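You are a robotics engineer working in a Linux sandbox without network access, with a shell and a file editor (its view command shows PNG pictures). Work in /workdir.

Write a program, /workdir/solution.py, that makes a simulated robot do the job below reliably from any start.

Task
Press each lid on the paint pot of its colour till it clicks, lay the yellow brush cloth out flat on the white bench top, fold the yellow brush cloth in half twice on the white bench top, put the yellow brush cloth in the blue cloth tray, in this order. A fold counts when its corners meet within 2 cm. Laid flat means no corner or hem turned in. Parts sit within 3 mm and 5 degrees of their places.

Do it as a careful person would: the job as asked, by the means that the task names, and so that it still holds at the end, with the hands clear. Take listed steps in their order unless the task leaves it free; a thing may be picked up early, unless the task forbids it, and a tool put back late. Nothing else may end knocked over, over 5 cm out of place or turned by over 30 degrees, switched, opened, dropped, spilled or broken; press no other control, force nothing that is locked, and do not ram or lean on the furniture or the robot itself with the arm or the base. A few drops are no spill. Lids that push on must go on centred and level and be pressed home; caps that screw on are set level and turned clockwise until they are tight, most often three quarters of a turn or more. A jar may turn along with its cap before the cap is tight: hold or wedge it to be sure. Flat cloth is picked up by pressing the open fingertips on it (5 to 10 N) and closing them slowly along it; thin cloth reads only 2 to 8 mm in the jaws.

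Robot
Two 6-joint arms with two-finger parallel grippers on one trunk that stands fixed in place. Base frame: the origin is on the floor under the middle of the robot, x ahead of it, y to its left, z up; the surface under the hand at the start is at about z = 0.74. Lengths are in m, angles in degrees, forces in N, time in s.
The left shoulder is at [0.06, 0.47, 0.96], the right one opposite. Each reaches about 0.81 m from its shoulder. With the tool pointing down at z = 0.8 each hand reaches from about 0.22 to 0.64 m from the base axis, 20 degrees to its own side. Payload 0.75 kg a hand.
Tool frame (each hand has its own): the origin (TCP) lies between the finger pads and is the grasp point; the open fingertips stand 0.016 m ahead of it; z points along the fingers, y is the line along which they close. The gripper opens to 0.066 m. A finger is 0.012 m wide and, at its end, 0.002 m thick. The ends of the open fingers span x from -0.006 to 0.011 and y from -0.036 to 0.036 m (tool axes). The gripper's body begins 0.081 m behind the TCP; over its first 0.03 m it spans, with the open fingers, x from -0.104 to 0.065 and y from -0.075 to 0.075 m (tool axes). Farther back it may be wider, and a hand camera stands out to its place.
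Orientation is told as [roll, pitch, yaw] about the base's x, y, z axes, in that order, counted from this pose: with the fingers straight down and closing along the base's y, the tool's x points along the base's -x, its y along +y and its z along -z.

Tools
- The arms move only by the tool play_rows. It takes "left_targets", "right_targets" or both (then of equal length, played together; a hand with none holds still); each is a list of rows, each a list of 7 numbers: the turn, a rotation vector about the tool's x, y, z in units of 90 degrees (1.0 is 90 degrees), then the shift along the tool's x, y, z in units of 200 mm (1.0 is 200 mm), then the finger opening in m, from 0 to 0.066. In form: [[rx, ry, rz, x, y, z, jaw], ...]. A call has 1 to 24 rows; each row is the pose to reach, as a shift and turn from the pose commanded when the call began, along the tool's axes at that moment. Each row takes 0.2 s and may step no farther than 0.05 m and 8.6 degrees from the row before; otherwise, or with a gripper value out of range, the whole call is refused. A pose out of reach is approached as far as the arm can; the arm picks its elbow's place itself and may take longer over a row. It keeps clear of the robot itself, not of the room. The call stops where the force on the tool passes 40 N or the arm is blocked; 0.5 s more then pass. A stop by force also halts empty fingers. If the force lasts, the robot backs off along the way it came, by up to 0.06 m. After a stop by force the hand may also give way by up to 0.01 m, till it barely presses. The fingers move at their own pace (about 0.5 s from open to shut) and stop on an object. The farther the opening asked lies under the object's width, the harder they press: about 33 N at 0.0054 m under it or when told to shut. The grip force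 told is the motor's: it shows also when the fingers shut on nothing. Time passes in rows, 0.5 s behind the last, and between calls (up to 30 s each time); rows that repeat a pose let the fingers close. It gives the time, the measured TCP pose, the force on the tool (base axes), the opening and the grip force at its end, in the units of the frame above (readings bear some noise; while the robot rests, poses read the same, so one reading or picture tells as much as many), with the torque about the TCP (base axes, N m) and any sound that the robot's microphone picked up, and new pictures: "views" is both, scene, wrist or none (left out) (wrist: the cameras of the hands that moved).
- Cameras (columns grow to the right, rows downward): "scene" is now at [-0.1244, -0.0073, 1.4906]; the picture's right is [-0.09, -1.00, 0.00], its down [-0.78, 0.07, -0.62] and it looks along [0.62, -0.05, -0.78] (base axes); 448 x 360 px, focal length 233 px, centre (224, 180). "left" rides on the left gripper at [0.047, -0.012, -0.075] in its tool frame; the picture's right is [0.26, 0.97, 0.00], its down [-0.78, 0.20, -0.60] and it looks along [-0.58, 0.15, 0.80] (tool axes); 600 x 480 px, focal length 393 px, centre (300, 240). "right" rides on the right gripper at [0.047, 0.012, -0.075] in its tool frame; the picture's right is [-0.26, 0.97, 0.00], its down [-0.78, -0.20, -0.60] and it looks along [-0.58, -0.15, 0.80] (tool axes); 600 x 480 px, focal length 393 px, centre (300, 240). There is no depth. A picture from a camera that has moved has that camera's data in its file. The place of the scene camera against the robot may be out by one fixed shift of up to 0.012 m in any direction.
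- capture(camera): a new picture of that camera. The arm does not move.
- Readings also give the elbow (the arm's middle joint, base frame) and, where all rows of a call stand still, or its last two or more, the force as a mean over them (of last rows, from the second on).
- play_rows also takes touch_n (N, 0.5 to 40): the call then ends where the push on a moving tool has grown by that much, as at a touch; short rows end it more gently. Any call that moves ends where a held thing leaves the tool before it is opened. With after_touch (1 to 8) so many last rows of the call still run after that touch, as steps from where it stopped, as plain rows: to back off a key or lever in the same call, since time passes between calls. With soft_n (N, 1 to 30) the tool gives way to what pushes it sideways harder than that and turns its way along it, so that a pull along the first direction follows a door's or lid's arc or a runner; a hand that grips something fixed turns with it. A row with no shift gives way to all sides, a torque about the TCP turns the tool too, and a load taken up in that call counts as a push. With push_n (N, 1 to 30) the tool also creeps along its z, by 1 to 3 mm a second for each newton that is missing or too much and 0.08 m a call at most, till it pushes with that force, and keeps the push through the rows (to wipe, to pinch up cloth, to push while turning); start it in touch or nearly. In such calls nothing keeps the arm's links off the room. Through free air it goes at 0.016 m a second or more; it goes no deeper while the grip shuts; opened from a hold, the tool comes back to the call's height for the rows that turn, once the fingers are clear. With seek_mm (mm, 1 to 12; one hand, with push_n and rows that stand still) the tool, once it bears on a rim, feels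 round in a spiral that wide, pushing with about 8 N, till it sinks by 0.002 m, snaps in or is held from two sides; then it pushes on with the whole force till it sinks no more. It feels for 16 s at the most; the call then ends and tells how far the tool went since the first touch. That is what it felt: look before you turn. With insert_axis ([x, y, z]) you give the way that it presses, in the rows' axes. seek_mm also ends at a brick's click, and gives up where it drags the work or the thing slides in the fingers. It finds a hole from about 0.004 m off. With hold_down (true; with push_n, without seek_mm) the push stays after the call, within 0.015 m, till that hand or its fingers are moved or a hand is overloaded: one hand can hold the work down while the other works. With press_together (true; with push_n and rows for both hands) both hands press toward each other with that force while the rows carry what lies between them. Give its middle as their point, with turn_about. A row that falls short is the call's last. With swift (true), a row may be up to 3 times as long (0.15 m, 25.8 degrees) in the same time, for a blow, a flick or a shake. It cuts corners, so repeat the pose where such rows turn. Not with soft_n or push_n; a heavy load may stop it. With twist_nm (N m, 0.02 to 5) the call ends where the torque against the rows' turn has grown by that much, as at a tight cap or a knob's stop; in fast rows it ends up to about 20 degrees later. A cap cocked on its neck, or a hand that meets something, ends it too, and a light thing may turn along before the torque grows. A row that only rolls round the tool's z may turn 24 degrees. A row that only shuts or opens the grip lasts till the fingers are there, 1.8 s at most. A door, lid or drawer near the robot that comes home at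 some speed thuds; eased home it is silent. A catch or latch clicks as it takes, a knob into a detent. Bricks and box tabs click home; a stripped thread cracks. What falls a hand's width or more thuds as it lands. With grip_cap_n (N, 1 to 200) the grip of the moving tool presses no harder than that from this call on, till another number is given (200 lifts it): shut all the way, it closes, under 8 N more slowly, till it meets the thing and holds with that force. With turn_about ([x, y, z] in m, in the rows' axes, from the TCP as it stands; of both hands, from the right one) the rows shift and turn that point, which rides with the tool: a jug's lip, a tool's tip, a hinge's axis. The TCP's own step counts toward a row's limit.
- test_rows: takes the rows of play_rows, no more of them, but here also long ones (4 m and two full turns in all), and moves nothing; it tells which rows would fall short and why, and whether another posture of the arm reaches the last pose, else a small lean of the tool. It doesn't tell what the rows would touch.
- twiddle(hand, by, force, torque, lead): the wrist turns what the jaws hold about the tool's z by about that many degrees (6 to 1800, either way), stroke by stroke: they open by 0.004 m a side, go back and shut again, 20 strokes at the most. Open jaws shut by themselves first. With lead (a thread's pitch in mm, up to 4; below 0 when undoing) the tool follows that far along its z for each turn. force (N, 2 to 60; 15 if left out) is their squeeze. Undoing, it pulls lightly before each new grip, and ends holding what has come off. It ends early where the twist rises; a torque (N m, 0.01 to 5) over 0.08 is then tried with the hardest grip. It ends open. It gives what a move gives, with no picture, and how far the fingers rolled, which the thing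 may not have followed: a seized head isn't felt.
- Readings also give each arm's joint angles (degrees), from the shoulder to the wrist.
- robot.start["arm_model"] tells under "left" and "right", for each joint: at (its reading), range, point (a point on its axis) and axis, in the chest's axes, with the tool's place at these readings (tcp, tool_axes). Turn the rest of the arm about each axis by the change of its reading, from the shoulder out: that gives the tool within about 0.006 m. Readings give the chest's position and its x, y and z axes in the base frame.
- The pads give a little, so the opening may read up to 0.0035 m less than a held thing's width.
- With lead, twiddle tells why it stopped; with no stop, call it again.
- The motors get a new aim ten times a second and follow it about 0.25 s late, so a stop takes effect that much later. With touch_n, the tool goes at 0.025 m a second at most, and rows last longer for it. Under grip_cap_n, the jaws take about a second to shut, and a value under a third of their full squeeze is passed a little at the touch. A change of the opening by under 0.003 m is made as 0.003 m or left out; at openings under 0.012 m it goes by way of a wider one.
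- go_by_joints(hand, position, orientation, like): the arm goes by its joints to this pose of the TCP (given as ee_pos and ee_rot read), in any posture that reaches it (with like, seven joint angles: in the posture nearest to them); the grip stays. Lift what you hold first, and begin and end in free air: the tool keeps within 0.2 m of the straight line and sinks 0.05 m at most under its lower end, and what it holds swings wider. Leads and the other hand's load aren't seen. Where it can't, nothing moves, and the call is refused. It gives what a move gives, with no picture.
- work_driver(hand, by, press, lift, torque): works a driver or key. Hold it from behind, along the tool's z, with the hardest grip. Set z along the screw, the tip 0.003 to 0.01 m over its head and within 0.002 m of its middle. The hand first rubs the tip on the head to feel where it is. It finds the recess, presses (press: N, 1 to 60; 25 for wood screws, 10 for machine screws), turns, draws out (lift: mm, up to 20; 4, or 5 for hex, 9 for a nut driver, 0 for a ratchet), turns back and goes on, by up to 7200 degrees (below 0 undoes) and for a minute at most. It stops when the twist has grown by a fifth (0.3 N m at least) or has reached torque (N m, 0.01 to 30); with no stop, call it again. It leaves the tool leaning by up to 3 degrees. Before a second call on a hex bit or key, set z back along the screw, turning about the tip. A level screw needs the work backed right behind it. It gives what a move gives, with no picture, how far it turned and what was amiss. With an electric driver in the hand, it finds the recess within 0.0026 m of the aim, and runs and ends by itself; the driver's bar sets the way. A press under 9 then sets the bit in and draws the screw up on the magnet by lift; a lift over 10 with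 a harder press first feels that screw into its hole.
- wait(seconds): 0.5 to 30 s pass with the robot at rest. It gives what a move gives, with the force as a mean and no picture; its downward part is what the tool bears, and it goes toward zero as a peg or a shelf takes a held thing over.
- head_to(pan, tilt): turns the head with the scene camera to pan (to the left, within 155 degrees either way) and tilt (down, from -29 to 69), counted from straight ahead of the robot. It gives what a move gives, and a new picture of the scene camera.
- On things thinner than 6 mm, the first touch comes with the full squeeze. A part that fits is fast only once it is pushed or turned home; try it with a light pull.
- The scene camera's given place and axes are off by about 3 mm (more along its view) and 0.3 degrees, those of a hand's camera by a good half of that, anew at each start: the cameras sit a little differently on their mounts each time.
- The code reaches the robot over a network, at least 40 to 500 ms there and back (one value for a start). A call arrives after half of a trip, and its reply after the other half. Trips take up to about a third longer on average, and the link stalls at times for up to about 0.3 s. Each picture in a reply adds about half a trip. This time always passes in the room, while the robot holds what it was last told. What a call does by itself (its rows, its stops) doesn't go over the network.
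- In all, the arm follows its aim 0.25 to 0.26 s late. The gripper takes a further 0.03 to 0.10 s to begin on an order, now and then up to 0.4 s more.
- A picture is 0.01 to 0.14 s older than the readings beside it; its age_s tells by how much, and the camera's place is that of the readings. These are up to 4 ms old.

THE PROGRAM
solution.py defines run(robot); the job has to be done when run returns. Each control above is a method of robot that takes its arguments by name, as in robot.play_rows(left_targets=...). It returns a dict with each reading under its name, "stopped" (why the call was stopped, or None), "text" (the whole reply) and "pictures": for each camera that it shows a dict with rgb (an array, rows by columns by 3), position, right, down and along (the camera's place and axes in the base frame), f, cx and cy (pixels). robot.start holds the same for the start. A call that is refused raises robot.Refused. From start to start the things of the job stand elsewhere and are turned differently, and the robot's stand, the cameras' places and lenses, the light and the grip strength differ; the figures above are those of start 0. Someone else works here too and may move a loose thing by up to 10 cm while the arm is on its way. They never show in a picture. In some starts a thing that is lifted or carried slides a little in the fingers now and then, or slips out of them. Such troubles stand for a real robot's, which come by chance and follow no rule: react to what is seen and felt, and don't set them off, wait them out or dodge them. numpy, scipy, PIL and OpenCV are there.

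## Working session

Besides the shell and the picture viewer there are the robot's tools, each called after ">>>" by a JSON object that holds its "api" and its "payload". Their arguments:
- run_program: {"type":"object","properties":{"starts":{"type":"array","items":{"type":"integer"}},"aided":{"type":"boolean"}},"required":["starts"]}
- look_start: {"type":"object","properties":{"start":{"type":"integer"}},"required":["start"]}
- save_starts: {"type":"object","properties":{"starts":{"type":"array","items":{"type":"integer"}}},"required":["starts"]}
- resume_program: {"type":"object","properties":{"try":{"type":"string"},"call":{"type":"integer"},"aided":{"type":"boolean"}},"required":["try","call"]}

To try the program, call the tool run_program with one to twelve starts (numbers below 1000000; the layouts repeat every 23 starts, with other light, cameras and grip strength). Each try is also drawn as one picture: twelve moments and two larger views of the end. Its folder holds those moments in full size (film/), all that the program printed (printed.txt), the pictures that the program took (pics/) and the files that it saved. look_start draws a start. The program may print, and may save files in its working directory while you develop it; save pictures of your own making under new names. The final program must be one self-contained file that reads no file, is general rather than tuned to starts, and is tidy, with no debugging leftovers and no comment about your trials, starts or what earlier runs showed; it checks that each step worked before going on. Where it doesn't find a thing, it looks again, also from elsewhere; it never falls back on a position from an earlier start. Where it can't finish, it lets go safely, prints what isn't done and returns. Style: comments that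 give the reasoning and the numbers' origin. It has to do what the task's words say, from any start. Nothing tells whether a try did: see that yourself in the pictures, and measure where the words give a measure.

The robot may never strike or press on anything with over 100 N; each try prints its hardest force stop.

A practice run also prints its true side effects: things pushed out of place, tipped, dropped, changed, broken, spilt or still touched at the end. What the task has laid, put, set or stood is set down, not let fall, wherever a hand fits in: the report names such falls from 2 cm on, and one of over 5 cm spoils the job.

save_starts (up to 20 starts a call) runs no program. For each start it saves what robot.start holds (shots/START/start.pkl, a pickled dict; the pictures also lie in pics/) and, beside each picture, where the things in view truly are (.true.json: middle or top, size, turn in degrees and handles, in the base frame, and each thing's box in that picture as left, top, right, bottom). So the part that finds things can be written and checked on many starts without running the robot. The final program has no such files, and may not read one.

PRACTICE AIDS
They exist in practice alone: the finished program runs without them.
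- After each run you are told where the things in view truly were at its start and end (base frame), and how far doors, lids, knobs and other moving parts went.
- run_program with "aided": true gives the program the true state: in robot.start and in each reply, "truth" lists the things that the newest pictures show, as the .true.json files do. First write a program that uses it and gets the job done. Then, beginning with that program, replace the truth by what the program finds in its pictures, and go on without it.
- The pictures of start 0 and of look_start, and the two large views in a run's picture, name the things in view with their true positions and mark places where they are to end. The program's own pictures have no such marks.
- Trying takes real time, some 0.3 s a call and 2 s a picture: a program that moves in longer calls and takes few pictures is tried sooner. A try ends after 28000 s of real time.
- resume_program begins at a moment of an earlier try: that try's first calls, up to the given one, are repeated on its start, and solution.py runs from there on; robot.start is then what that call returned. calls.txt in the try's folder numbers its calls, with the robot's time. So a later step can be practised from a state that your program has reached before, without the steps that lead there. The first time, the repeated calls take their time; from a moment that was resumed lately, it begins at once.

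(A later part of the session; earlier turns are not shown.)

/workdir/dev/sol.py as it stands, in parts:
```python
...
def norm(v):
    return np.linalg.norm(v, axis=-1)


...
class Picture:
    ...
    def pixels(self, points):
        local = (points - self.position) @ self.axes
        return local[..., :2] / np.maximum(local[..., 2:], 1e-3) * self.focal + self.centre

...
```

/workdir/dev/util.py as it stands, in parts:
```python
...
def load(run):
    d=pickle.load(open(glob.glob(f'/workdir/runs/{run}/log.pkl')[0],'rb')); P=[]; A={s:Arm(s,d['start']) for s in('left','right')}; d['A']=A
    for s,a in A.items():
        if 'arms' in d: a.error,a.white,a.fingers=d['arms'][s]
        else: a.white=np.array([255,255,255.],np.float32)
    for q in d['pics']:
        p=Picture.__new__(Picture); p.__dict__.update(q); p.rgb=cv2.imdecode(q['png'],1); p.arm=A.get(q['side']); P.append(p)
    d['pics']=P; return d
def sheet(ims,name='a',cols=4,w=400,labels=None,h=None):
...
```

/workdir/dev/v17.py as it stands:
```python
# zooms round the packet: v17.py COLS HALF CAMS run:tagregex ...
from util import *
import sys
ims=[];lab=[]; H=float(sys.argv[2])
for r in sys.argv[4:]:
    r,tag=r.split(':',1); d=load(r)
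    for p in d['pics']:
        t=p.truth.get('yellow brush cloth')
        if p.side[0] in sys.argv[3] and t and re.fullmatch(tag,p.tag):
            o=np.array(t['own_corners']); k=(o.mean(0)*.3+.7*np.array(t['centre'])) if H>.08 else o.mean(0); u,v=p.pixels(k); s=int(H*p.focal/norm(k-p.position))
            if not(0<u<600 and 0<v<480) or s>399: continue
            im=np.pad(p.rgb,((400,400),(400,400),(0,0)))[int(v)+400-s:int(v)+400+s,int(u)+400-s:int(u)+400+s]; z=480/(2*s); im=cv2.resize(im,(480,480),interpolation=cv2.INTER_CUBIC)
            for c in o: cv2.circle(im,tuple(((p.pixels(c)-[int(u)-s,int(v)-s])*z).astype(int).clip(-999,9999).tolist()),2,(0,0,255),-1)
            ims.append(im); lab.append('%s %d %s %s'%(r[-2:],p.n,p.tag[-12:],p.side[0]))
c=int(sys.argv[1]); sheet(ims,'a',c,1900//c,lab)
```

```bash
cd /workdir; RE="VARIANT|F1 fold|F2 (fold|turn|put|rest)|SETBACK|PINCH take_edge|INTRAY|Error|REFUSED|LIDS|RESTORED|HUNG" N=125 dev/sm 047 1 2 5 11 12 14 15 | sed -E 's/ open [0-9.]+//; s/ at \[[^]]*\]//; s/<_run_code.*//; s/SETBACK/SB/'
```

```text
== 1
70 155s SB an arm couldn't follow its path play<move<jolt<hold_diagonal<hold_open
157 344s HUNG 0.223 apart 0.196 w [1.6, 2.1] d [371 247 338 256 473 392] top 1.223
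185 416s SB an arm couldn't follow its path play<move<jolt<hold_diagonal<hold_open
233 529s SB an arm couldn't follow its path play<move<jolt<hold_diagonal<hold_open
365 830s HUNG 0.283 apart 0.268 w [1.6, 2.3] d [398 266 351 291 431 498] top 1.228
396 898s VARIANT 1 aside 0.035
401 914s PINCH take_edge [2.1, 2.8]
434 965s F1 fold_first L [-12 6] R [-4 14] z [2 3 9 3] max 15/16 base 293 top 0.758
450 1008s PINCH take_edge [11.5, 3]
477 1050s F2 fold_second [-11 6] [-9 5] [ 1 -3] z [1 4 5 3] max 15/15 top 0.765
497 1090s F2 turn_to_tray [-12 6] [-9 5] [-3 -2] z [1 3 5 4] max 14/14 top 0.765
517 1132s PINCH take_edge [3.9]
533 1158s F2 put_in_tray [-18 10] [-18 11] [-15 1] z [ 5 7 9 10] max 21/22 top 0.778
533 1158s INTRAY [146 215] yaw -11 inside -0.003 seams 16
629 1358s HUNG 0.234 apart 0.240 w [1.4, 2.3] d [362 289 373 274 482 442] top 1.218
== 2
86 177s HUNG 0.290 apart 0.259 w [0.8, 2.4] d [353 261 380 277 490 414] top 1.237
119 250s VARIANT 2 aside 0.02
125 266s PINCH take_edge [2.4, 2.4]
159 316s F1 fold_first L [2 2] R [-10 1] z [ 5 7 15 1] max 10/17 base 289 top 0.758
177 358s SB stopped in row 5 (right hand): the force on the tool passed its limit at 40 N (the readings are from after t
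307 650s HUNG 0.217 apart 0.244 w [2, 2.4] d [341 221 346 279 376 455] top 1.221
376 804s HUNG 0.003 apart 0.247 w [1.6, 2.4] d [362 263 237 167 390 304] top 1.219
421 908s HUNG 0.144 apart 0.211 w [1.6, 2.4] d [353 123 338 254 325 436] top 1.233
469 1015s HUNG 0.080 apart 0.265 w [1.6, 2.4] d [354 262 291 231 442 361] top 1.232
474 1031s SB the cloth doesn't hang open hold_open<spread
585 1275s HUNG 0.291 apart 0.268 w [1.6, 2.8] d [360 292 384 272 448 484] top 1.228
632 1373s VARIANT 2 aside 0.035
636 1392s PINCH take_edge [2.4, 2.4]
== 5
80 174s HUNG 0.000 apart 0.200 w [1.5, 3] d [305 244 288 207 433 115] top 1.245
167 379s HUNG 0.202 apart 0.235 w [1.9, 2.2] d [316 233 357 262 444 373] top 1.229
234 537s HUNG 0.238 apart 0.232 w [1.9, 2.2] d [353 266 356 290 429 470] top 1.232
282 650s HUNG 0.097 apart 0.239 w [1.9, 2.2] d [316 274 359 265 460 401] top 1.223
287 667s SB the cloth doesn't hang open hold_open<spread
375 864s HUNG 0.281 apart 0.224 w [1.9, 2.2] d [372 244 355 290 426 473] top 1.229
420 965s VARIANT 5 aside 0.035
427 985s PINCH take_edge [2.2, 2.2]
459 1035s F1 fold_first L [-13 4] R [-4 12] z [ 1 13 12 1] max 14/18 base 292 top 0.756
478 1084s PINCH take_edge [4.1, 4.4]
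506 1129s F2 fold_second [-10 5] [-2 4] [ 4 -3] z [1 5 5 8] max 16/16 top 0.763
527 1171s F2 turn_to_tray [-10 6] [-3 4] [ 2 -2] z [1 5 5 8] max 14/15 top 0.763
546 1213s PINCH take_edge [3.3]
562 1239s F2 put_in_tray [-17 9] [-9 8] [-6 0] z [ 5 10 10 13] max 19/20 top 0.779
562 1239s INTRAY [149 210] yaw -7 inside 0.014 seams 19
== 11
143 270s HUNG 0.024 apart 0.205 w [2, 2.7] d [335 241 294 112 399 283] top 1.226
211 423s HUNG 0.141 apart 0.249 w [1.7, 2.4] d [349 251 319 271 403 438] top 1.216
256 526s HUNG 0.270 apart 0.242 w [1.7, 2.4] d [352 258 327 278 455 409] top 1.233
286 590s VARIANT 11 aside 0.035
293 609s PINCH take_edge [2, 2.4]
328 660s F1 fold_first L [-3 7] R [-2 16] z [ 1 11 17 1] max 16/23 base 291 top 0.757
347 706s PINCH take_edge [12.6, 2]
376 749s F2 fold_second [-2 7] [0 4] [ 4 -16] z [1 4 5 7] max 24/25 top 0.759
397 788s F2 turn_to_tray [-2 7] [-1 4] [ -1 -11] z [1 4 4 7] max 18/18 top 0.757
417 828s PINCH take_edge [11.9]
433 852s F2 put_in_tray [-2 6] [-23 11] [-23 1] z [ 5 12 8 10] max 26/26 top 0.772
433 852s INTRAY [143 211] yaw -12 inside -0.009 seams 228
535 1073s HUNG 0.000 apart 0.218 w [1.7, 3.7] d [348 223 333 194 417 185] top 1.234
623 1278s HUNG 0.232 apart 0.236 w [2, 3.1] d [330 267 352 265 464 393] top 1.219
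== 12
136 281s HUNG 0.016 apart 0.250 w [1.8, 2.9] d [354 258 329 145 447 321] top 1.223
202 440s HUNG 0.105 apart 0.243 w [2, 2.2] d [358 198 342 264 365 451] top 1.23
236 526s SB the cloth's free corners don't hang down lay_flaps<hold_short_side<hold_open<spread
350 802s HUNG 0.000 apart 0.251 w [1.8, 3.1] d [150 260 253 188 345 39] top 1.219
439 1029s HUNG 0.000 apart 0.251 w [2, 3.1] d [183 266 254 177 352 44] top 1.226
527 1240s HUNG 0.272 apart 0.227 w [1.1, 2.9] d [356 245 352 262 478 388] top 1.232
== 14
102 230s HUNG 0.147 apart 0.212 w [1.7, 3.4] d [360 264 338 146 455 330] top 1.235
168 385s HUNG 0.141 apart 0.196 w [2, 1.7] d [368 138 335 274 341 447] top 1.229
236 547s HUNG 0.000 apart 0.261 w [2, 2.2] d [350 140 267 200 425 252] top 1.223
361 844s HUNG 0.026 apart 0.227 w [1.7, 2.8] d [332 244 337 206 350 439] top 1.224
366 861s SB the cloth doesn't hang open hold_open<spread
430 998s HUNG 0.000 apart 0.224 w [1.4, 3.6] d [281 208 339 260 422 342] top 1.22
494 1152s HUNG 0.119 apart 0.204 w [2, 2.2] d [359 231 362 99 304 452] top 1.225
541 1262s HUNG 0.005 apart 0.217 w [0.8, 2.8] d [304 221 356 257 454 335] top 1.225
== 15
61 113s SB the cloth isn't in the fingers still_held<hold_diagonal<hold_open<spread
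154 292s HUNG 0.101 apart 0.235 w [1.8, 2.1] d [356 265 322 279 451 414] top 1.23
222 439s HUNG 0.209 apart 0.250 w [1.8, 2.3] d [360 288 335 268 429 459] top 1.219
268 539s HUNG 0.000 apart 0.249 w [0.8, 2.1] d [350 261 289 186 433 324] top 1.223
334 682s HUNG 0.070 apart 0.233 w [1.8, 2.3] d [354 135 356 263 325 462] top 1.232
339 697s SB the cloth doesn't hang open hold_open<spread
460 932s HUNG 0.076 apart 0.198 w [2.1, 2.3] d [321 100 365 244 420 297] top 1.23
530 1070s HUNG 0.273 apart 0.242 w [1.8, 2.1] d [354 255 337 272 408 459] top 1.216
559 1129s VARIANT 15 aside 0.035
565 1150s PINCH take_edge [2.1, 2.6]
599 1194s F1 fold_first L [ 14 -23] R [15 27] z [ 1 19 1 2] max 31/32 base 295 top 0.768
599 1194s SB the corners of a fold don't meet check_fold<passes
599 1194s SB bad fold 1 _run_code<_run_module_as_main
```

```bash
cd /workdir
RE="VARIANT|F1 fold|F2 (fold|turn|put|rest)|SETBACK|PINCH take_edge|INTRAY|Error|REFUSED|LIDS|RESTORED|HUNG" N=125 dev/sm 047 3 4 8 20 21 | sed -E 's/ open [0-9.]+//; s/ at \[[^]]*\]//; s/<_run_code.*//; s/SETBACK/SB/'; cd dev; python3 v17.py 8 .3 s $(for s in 1 2 3 4 5 8 11 12 14 15 20 21; do echo "047_start$s:hanging"; done)
```

```text
== 3
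197 353s LIDS
314 599s HUNG 0.039 apart 0.235 w [1.8, 2.1] d [346 257 296 206 431 350] top 1.227
402 809s HUNG 0.277 apart 0.241 w [0.9, 2.4] d [362 292 373 257 436 479] top 1.223
431 873s VARIANT 3 aside 0.035
438 892s PINCH take_edge [2.1, 2.4]
471 940s F1 fold_first L [-7 4] R [-4 12] z [ 5 7 10 1] max 13/16 base 297 top 0.759
488 984s PINCH take_edge [6, 6.6]
515 1026s F2 fold_second [-7 5] [-3 5] [ 3 -4] z [1 2 3 7] max 13/14 top 0.769
538 1070s F2 turn_to_tray [-7 5] [-3 5] [ 1 -3] z [1 2 3 8] max 11/13 top 0.769
558 1111s PINCH take_edge [3]
574 1135s F2 put_in_tray [-19 7] [-17 9] [-15 0] z [ 8 6 8 13] max 20/20 top 0.781
574 1135s INTRAY [146 212] yaw -10 inside 0.007 seams 78
620 1217s F2 restored [-10 -16] [-13 -14] [ -3 -15] z [ 8 6 8 13] max 19/19 top 0.781
621 1219s RESTORED
== 4
215 383s LIDS
356 668s HUNG 0.000 apart 0.228 w [1.7, 2.8] d [357 264 304 213 464 317] top 1.223
403 776s HUNG 0.228 apart 0.223 w [1.9, 1.8] d [371 285 323 292 464 437] top 1.223
471 934s HUNG 0.000 apart 0.231 w [1.9, 3.6] d [328 205 328 192 399 183] top 1.234
559 1131s HUNG 0.200 apart 0.242 w [1.9, 2.3] d [338 275 355 259 463 403] top 1.221
564 1147s SB the cloth doesn't hang open hold_open<spread
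654 1352s HUNG 0.000 apart 0.230 w [1.9, 3.7] d [257 223 243 253 425 33] top 1.226
== 8
234 392s LIDS
338 599s HUNG 0.146 apart 0.219 w [1.9, 2.9] d [353 256 338 288 468 408] top 1.226
407 748s HUNG 0.282 apart 0.258 w [1.9, 2.2] d [361 291 330 267 438 450] top 1.212
442 821s VARIANT 8 aside 0.02
447 836s PINCH take_edge [2.6, 1.9]
480 881s F1 fold_first L [-4 -9] R [0 1] z [ 4 14 12 10] max 10/14 base 295 top 0.754
501 928s PINCH take_edge [11.2, 6.4]
528 966s F2 fold_second [ 0 -6] [-8 5] [-5 -5] z [2 3 3 7] max 13/13 top 0.765
551 1007s F2 turn_to_tray [-2 -6] [-8 5] [-7 -4] z [2 3 3 7] max 13/13 top 0.763
571 1045s PINCH take_edge [4.5]
587 1068s F2 put_in_tray [-21 7] [-26 16] [-24 8] z [ 7 7 7 12] max 30/30 top 0.774
587 1068s INTRAY [148 221] yaw -3 inside 0.018 seams 132
615 1112s F2 restored [ -3 -22] [ -9 -29] [ -3 -25] z [ 7 7 7 12] max 30/30 top 0.774
617 1117s RESTORED
== 20
196 316s LIDS
279 484s HUNG 0.000 apart 0.312 w [1.8, 1.6] d [357 272 344 213 347 190] top 1.219
336 603s SB the cloth isn't in the fingers still_held<hold_short_side<hold_open<spread
429 792s HUNG 0.204 apart 0.238 w [1.6, 2] d [322 216 357 264 444 369] top 1.225
496 941s HUNG 0.267 apart 0.215 w [9.5, 2.3] d [360 279 345 274 431 462] top 1.215
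529 1010s VARIANT 20 aside 0.02
536 1027s PINCH take_edge [2.2, 2.5]
570 1071s F1 fold_first L [-5 2] R [2 9] z [ 1 10 10 1] max 9/13 base 296 top 0.754
587 1112s PINCH take_edge [4.4, 4.2]
616 1152s F2 fold_second [-5 2] [-4 1] [ -5 -11] z [ 1 3 5 19] max 13/21 top 0.766
637 1189s F2 turn_to_tray [-5 3] [-4 3] [-6 -9] z [ 1 3 5 19] max 12/21 top 0.765
659 1228s PINCH take_edge [3]
675 1250s F2 put_in_tray [-16 8] [-16 7] [-18 -4] z [ 5 6 8 21] max 18/24 top 0.78
675 1250s INTRAY [146 210] yaw -5 inside 0.019 seams 93
703 1293s F2 restored [ -7 -16] [ -7 -16] [ 5 -18] z [ 5 6 8 21] max 18/24 top 0.779
705 1297s RESTORED
== 21
231 368s LIDS
330 555s HUNG 0.249 apart 0.248 w [2.7, 2.7] d [372 280 357 262 491 412] top 1.229
409 718s HUNG 0.096 apart 0.235 w [1.8, 2.2] d [317 268 346 288 420 444] top 1.232
457 817s HUNG 0.256 apart 0.236 w [2, 2.7] d [352 289 355 257 474 418] top 1.224
526 966s HUNG 0.271 apart 0.256 w [2, 2.4] d [323 270 356 289 436 443] top 1.219
559 1033s VARIANT 21 aside 0.035
564 1047s PINCH take_edge [2.2, 2.4]
596 1087s F1 fold_first L [-6 2] R [-3 10] z [ 3 10 17 3] max 10/17 base 295 top 0.757
612 1126s PINCH take_edge [4.1, 2.9]
639 1162s F2 fold_second [-5 2] [1 3] [-2 -4] z [ 1 2 2 13] max 8/13 top 0.767
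662 1201s F2 turn_to_tray [-6 3] [1 3] [-3 -4] z [ 1 2 3 13] max 8/13 top 0.766
681 1235s PINCH take_edge [4.8]
697 1257s F2 put_in_tray [-17 10] [-19 12] [-27 6] z [ 9 5 6 18] max 27/29 top 0.776
697 1257s INTRAY [153 215] yaw -12 inside -0.015 seams 111
744 1331s F2 restored [ -4 -19] [ -6 -22] [ 4 -27] z [ 9 5 6 18] max 27/29 top 0.776
745 1332s RESTORED
```

View /workdir/dev/a.png

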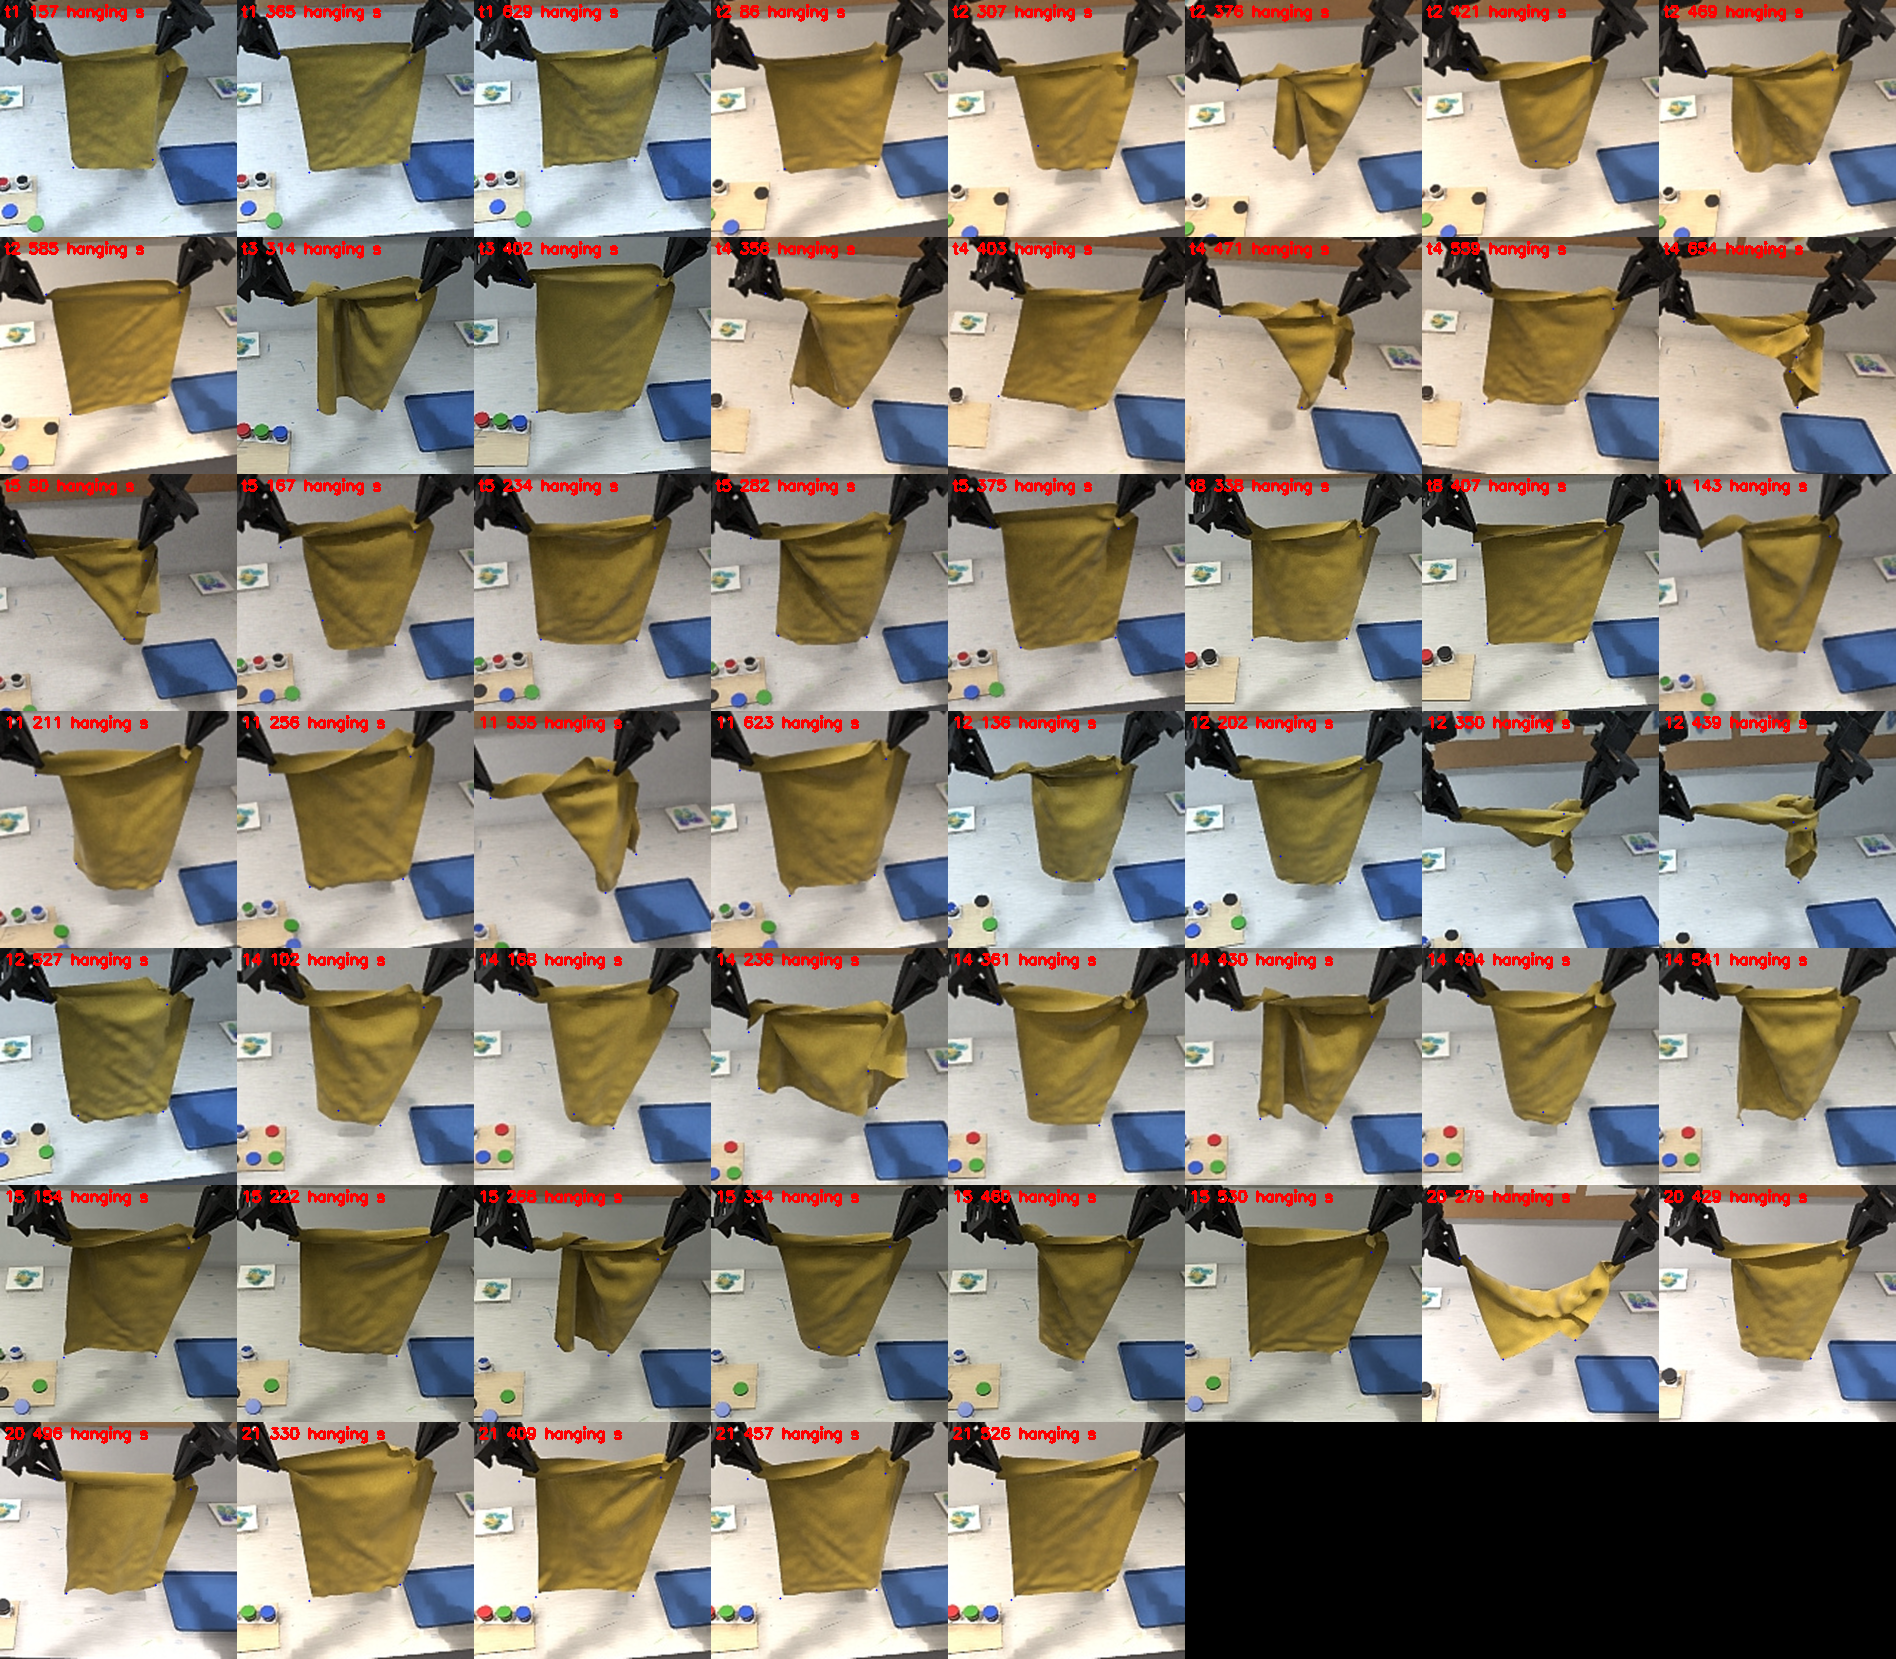

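```bash
cd /workdir; RE="EDGE|moved|F2 pinched" N=150 dev/sm 047 1 5 11 3 8 20 21 | grep -A1 -B0 "EDGE right pin 0.05" | grep -v "^--"; cd dev; python3 v17.py 7 .15 r $(for s in 1 5 11 3 8 20 21; do echo "047_start$s:tray"; done) >/dev/null; python3 - <<'E'
from util import *
ims=[];lab=[]
for s in (1,5,11,3,8,20,21):
    d=load('047_start%d'%s); P=d['pics']; i=[k for k,p in enumerate(P) if p.tag=='abovetray'][0]; j=[k for k,p in enumerate(P) if p.tag=='abovebench'][0]
    a=[p for p in P[:i] if p.tag=='tray' and p.side=='right'][-2:]; b=[p for p in P[:j] if p.side=='right'][-1]; c=[p for p in P[:i] if p.tag=='pinched' and p.side=='scene'][-1]
    for p in (b,c,*a):
        t=p.truth.get('yellow brush cloth'); k=np.array(t['centre']); u,v=p.pixels(k); h=int(.16*p.focal/norm(k-p.position))
        ims.append(cv2.resize(np.pad(p.rgb,((400,400),(400,400),(0,0)))[int(v)+400-h:int(v)+400+h,int(u)+400-h:int(u)+400+h],(400,400),interpolation=cv2.INTER_CUBIC)); lab.append('%d %d'%(s,p.n))
ims=[ims[4*c+r] for r in range(4) for c in range(7)]; lab=[lab[4*c+r] for r in range(4) for c in range(7)]
sheet(ims,'a',7,270,lab)
E
```

```text
519 1132s EDGE right pin 0.050 from tip (in,aside,up)
519 1132s moved [ 1 -8] [ 1 -8] [ 1 -8] [ 0 -7]
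548 1213s EDGE right pin 0.050 from tip (in,aside,up)
548 1213s moved [-3 -7] [-2 -7] [-2 -6] [-2 -6]
419 828s EDGE right pin 0.050 from tip (in,aside,up)
419 828s moved [-2 -5] [-2 -5] [-3 -4] [-3 -3]
560 1111s EDGE right pin 0.050 from tip (in,aside,up)
560 1111s moved [-2 3] [-2 3] [-2 3] [-2 3]
573 1045s EDGE right pin 0.050 from tip (in,aside,up)
573 1045s moved [ 0 -7] [ 0 -6] [-1 -7] [ 0 -6]
661 1228s EDGE right pin 0.050 from tip (in,aside,up)
661 1228s moved [5 3] [5 4] [5 3] [4 4]
683 1235s EDGE right pin 0.050 from tip (in,aside,up)
683 1235s moved [-2 -7] [-1 -6] [-2 -7] [-2 -7]
```

View /workdir/dev/a.png

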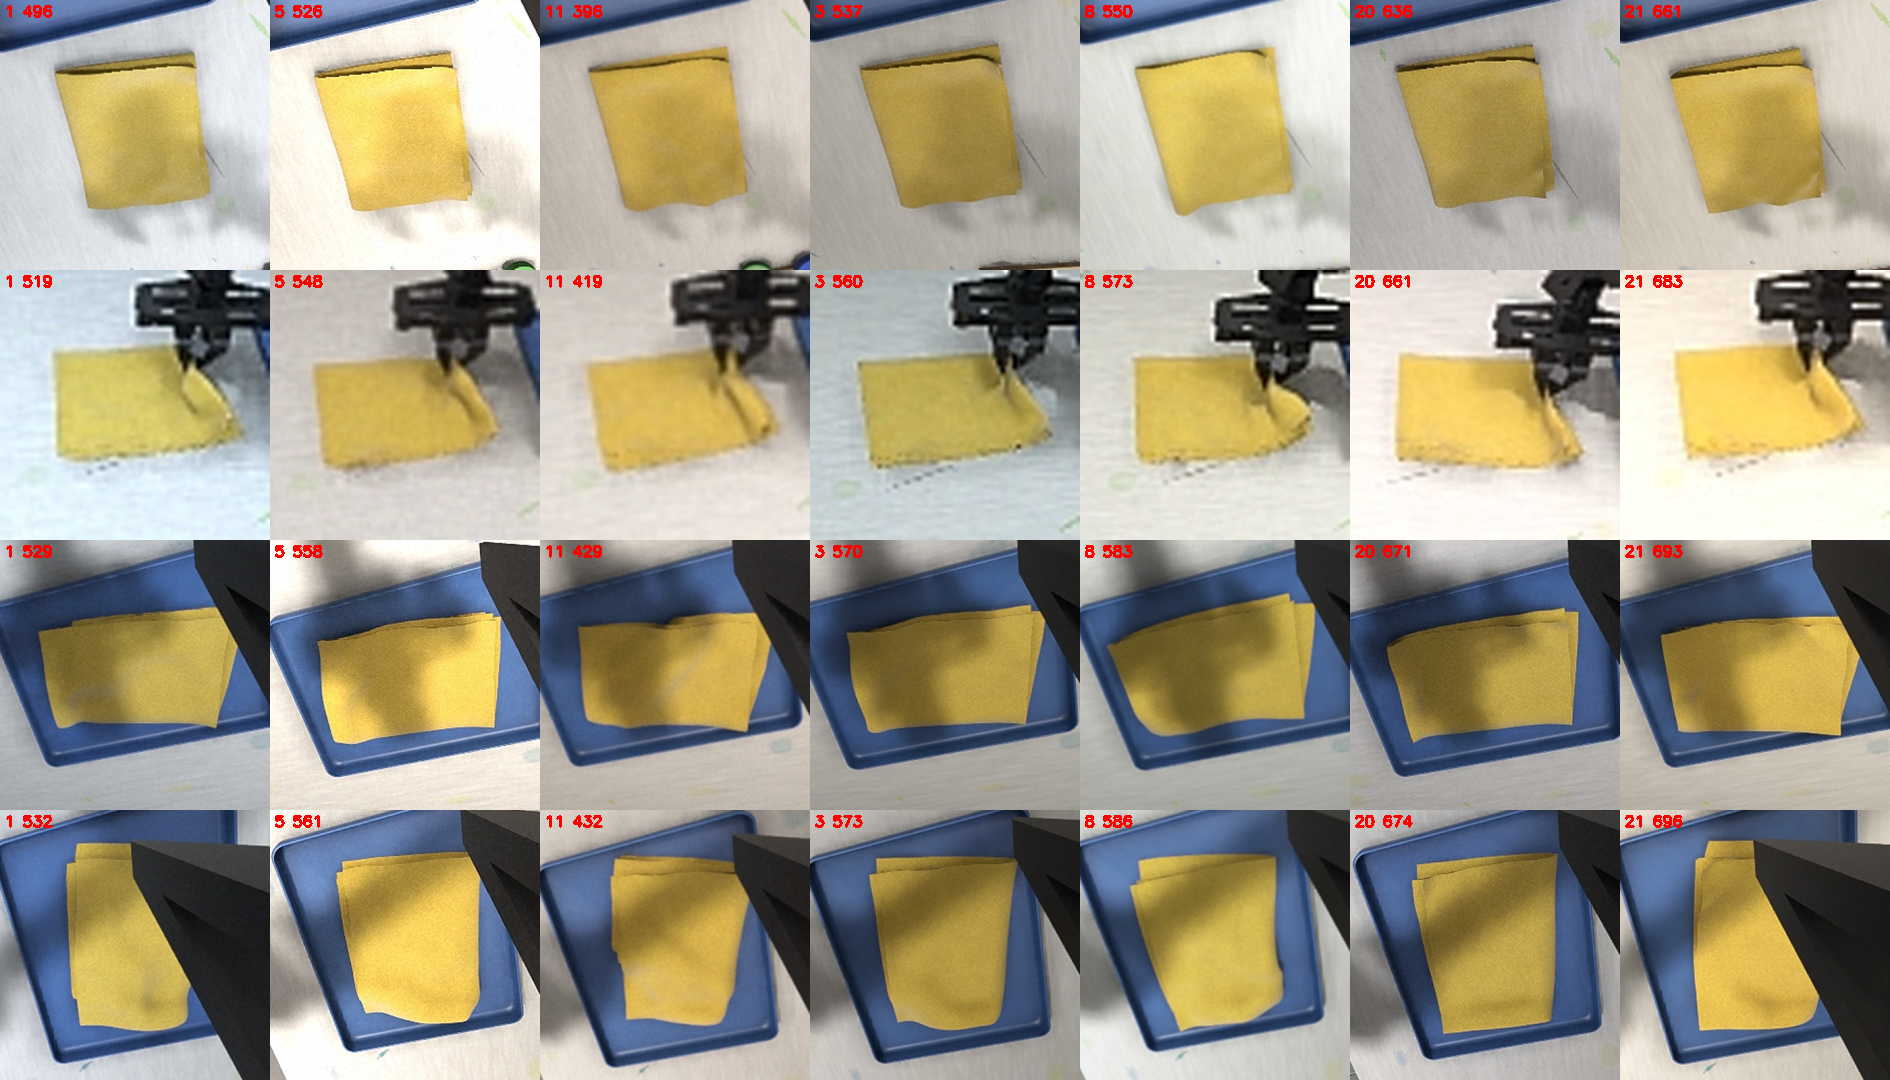

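```bash
cd /workdir/dev; python3 - <<'E'
from util import *
ims=[];lab=[]
for s,ns in ((1,(365,)),(2,(307,421,469,585)),(3,(314,)),(5,(167,)),(11,(211,256)),(12,(202,)),(14,(102,168,361,430,494)),(15,(334,)),(20,(429,)),(4,(356,559)),(21,(409,))):
    d=load('047_start%d'%s)
    for p in d['pics']:
        if p.n in ns and p.tag=='hanging':
            u,v=p.pixels(np.array([.4,-.085,1.08])); h=85
            ims.append(cv2.resize(np.pad(p.rgb,((400,400),(400,400),(0,0)))[int(v)+400-h:int(v)+400+h,int(u)+400-h:int(u)+400+h],(400,400),interpolation=cv2.INTER_CUBIC)); lab.append('%d %d'%(s,p.n))
sheet(ims,'a',5,380,lab)
print(np.array(d['start']['arm_model']['left']['range']))
E
```

```text
[[-175.  175.]
 [-104.   70.]
 [   0.    0.]
 [   2.  178.]
 [-175.  175.]
 [-105.  126.]
 [-175.  175.]]
```

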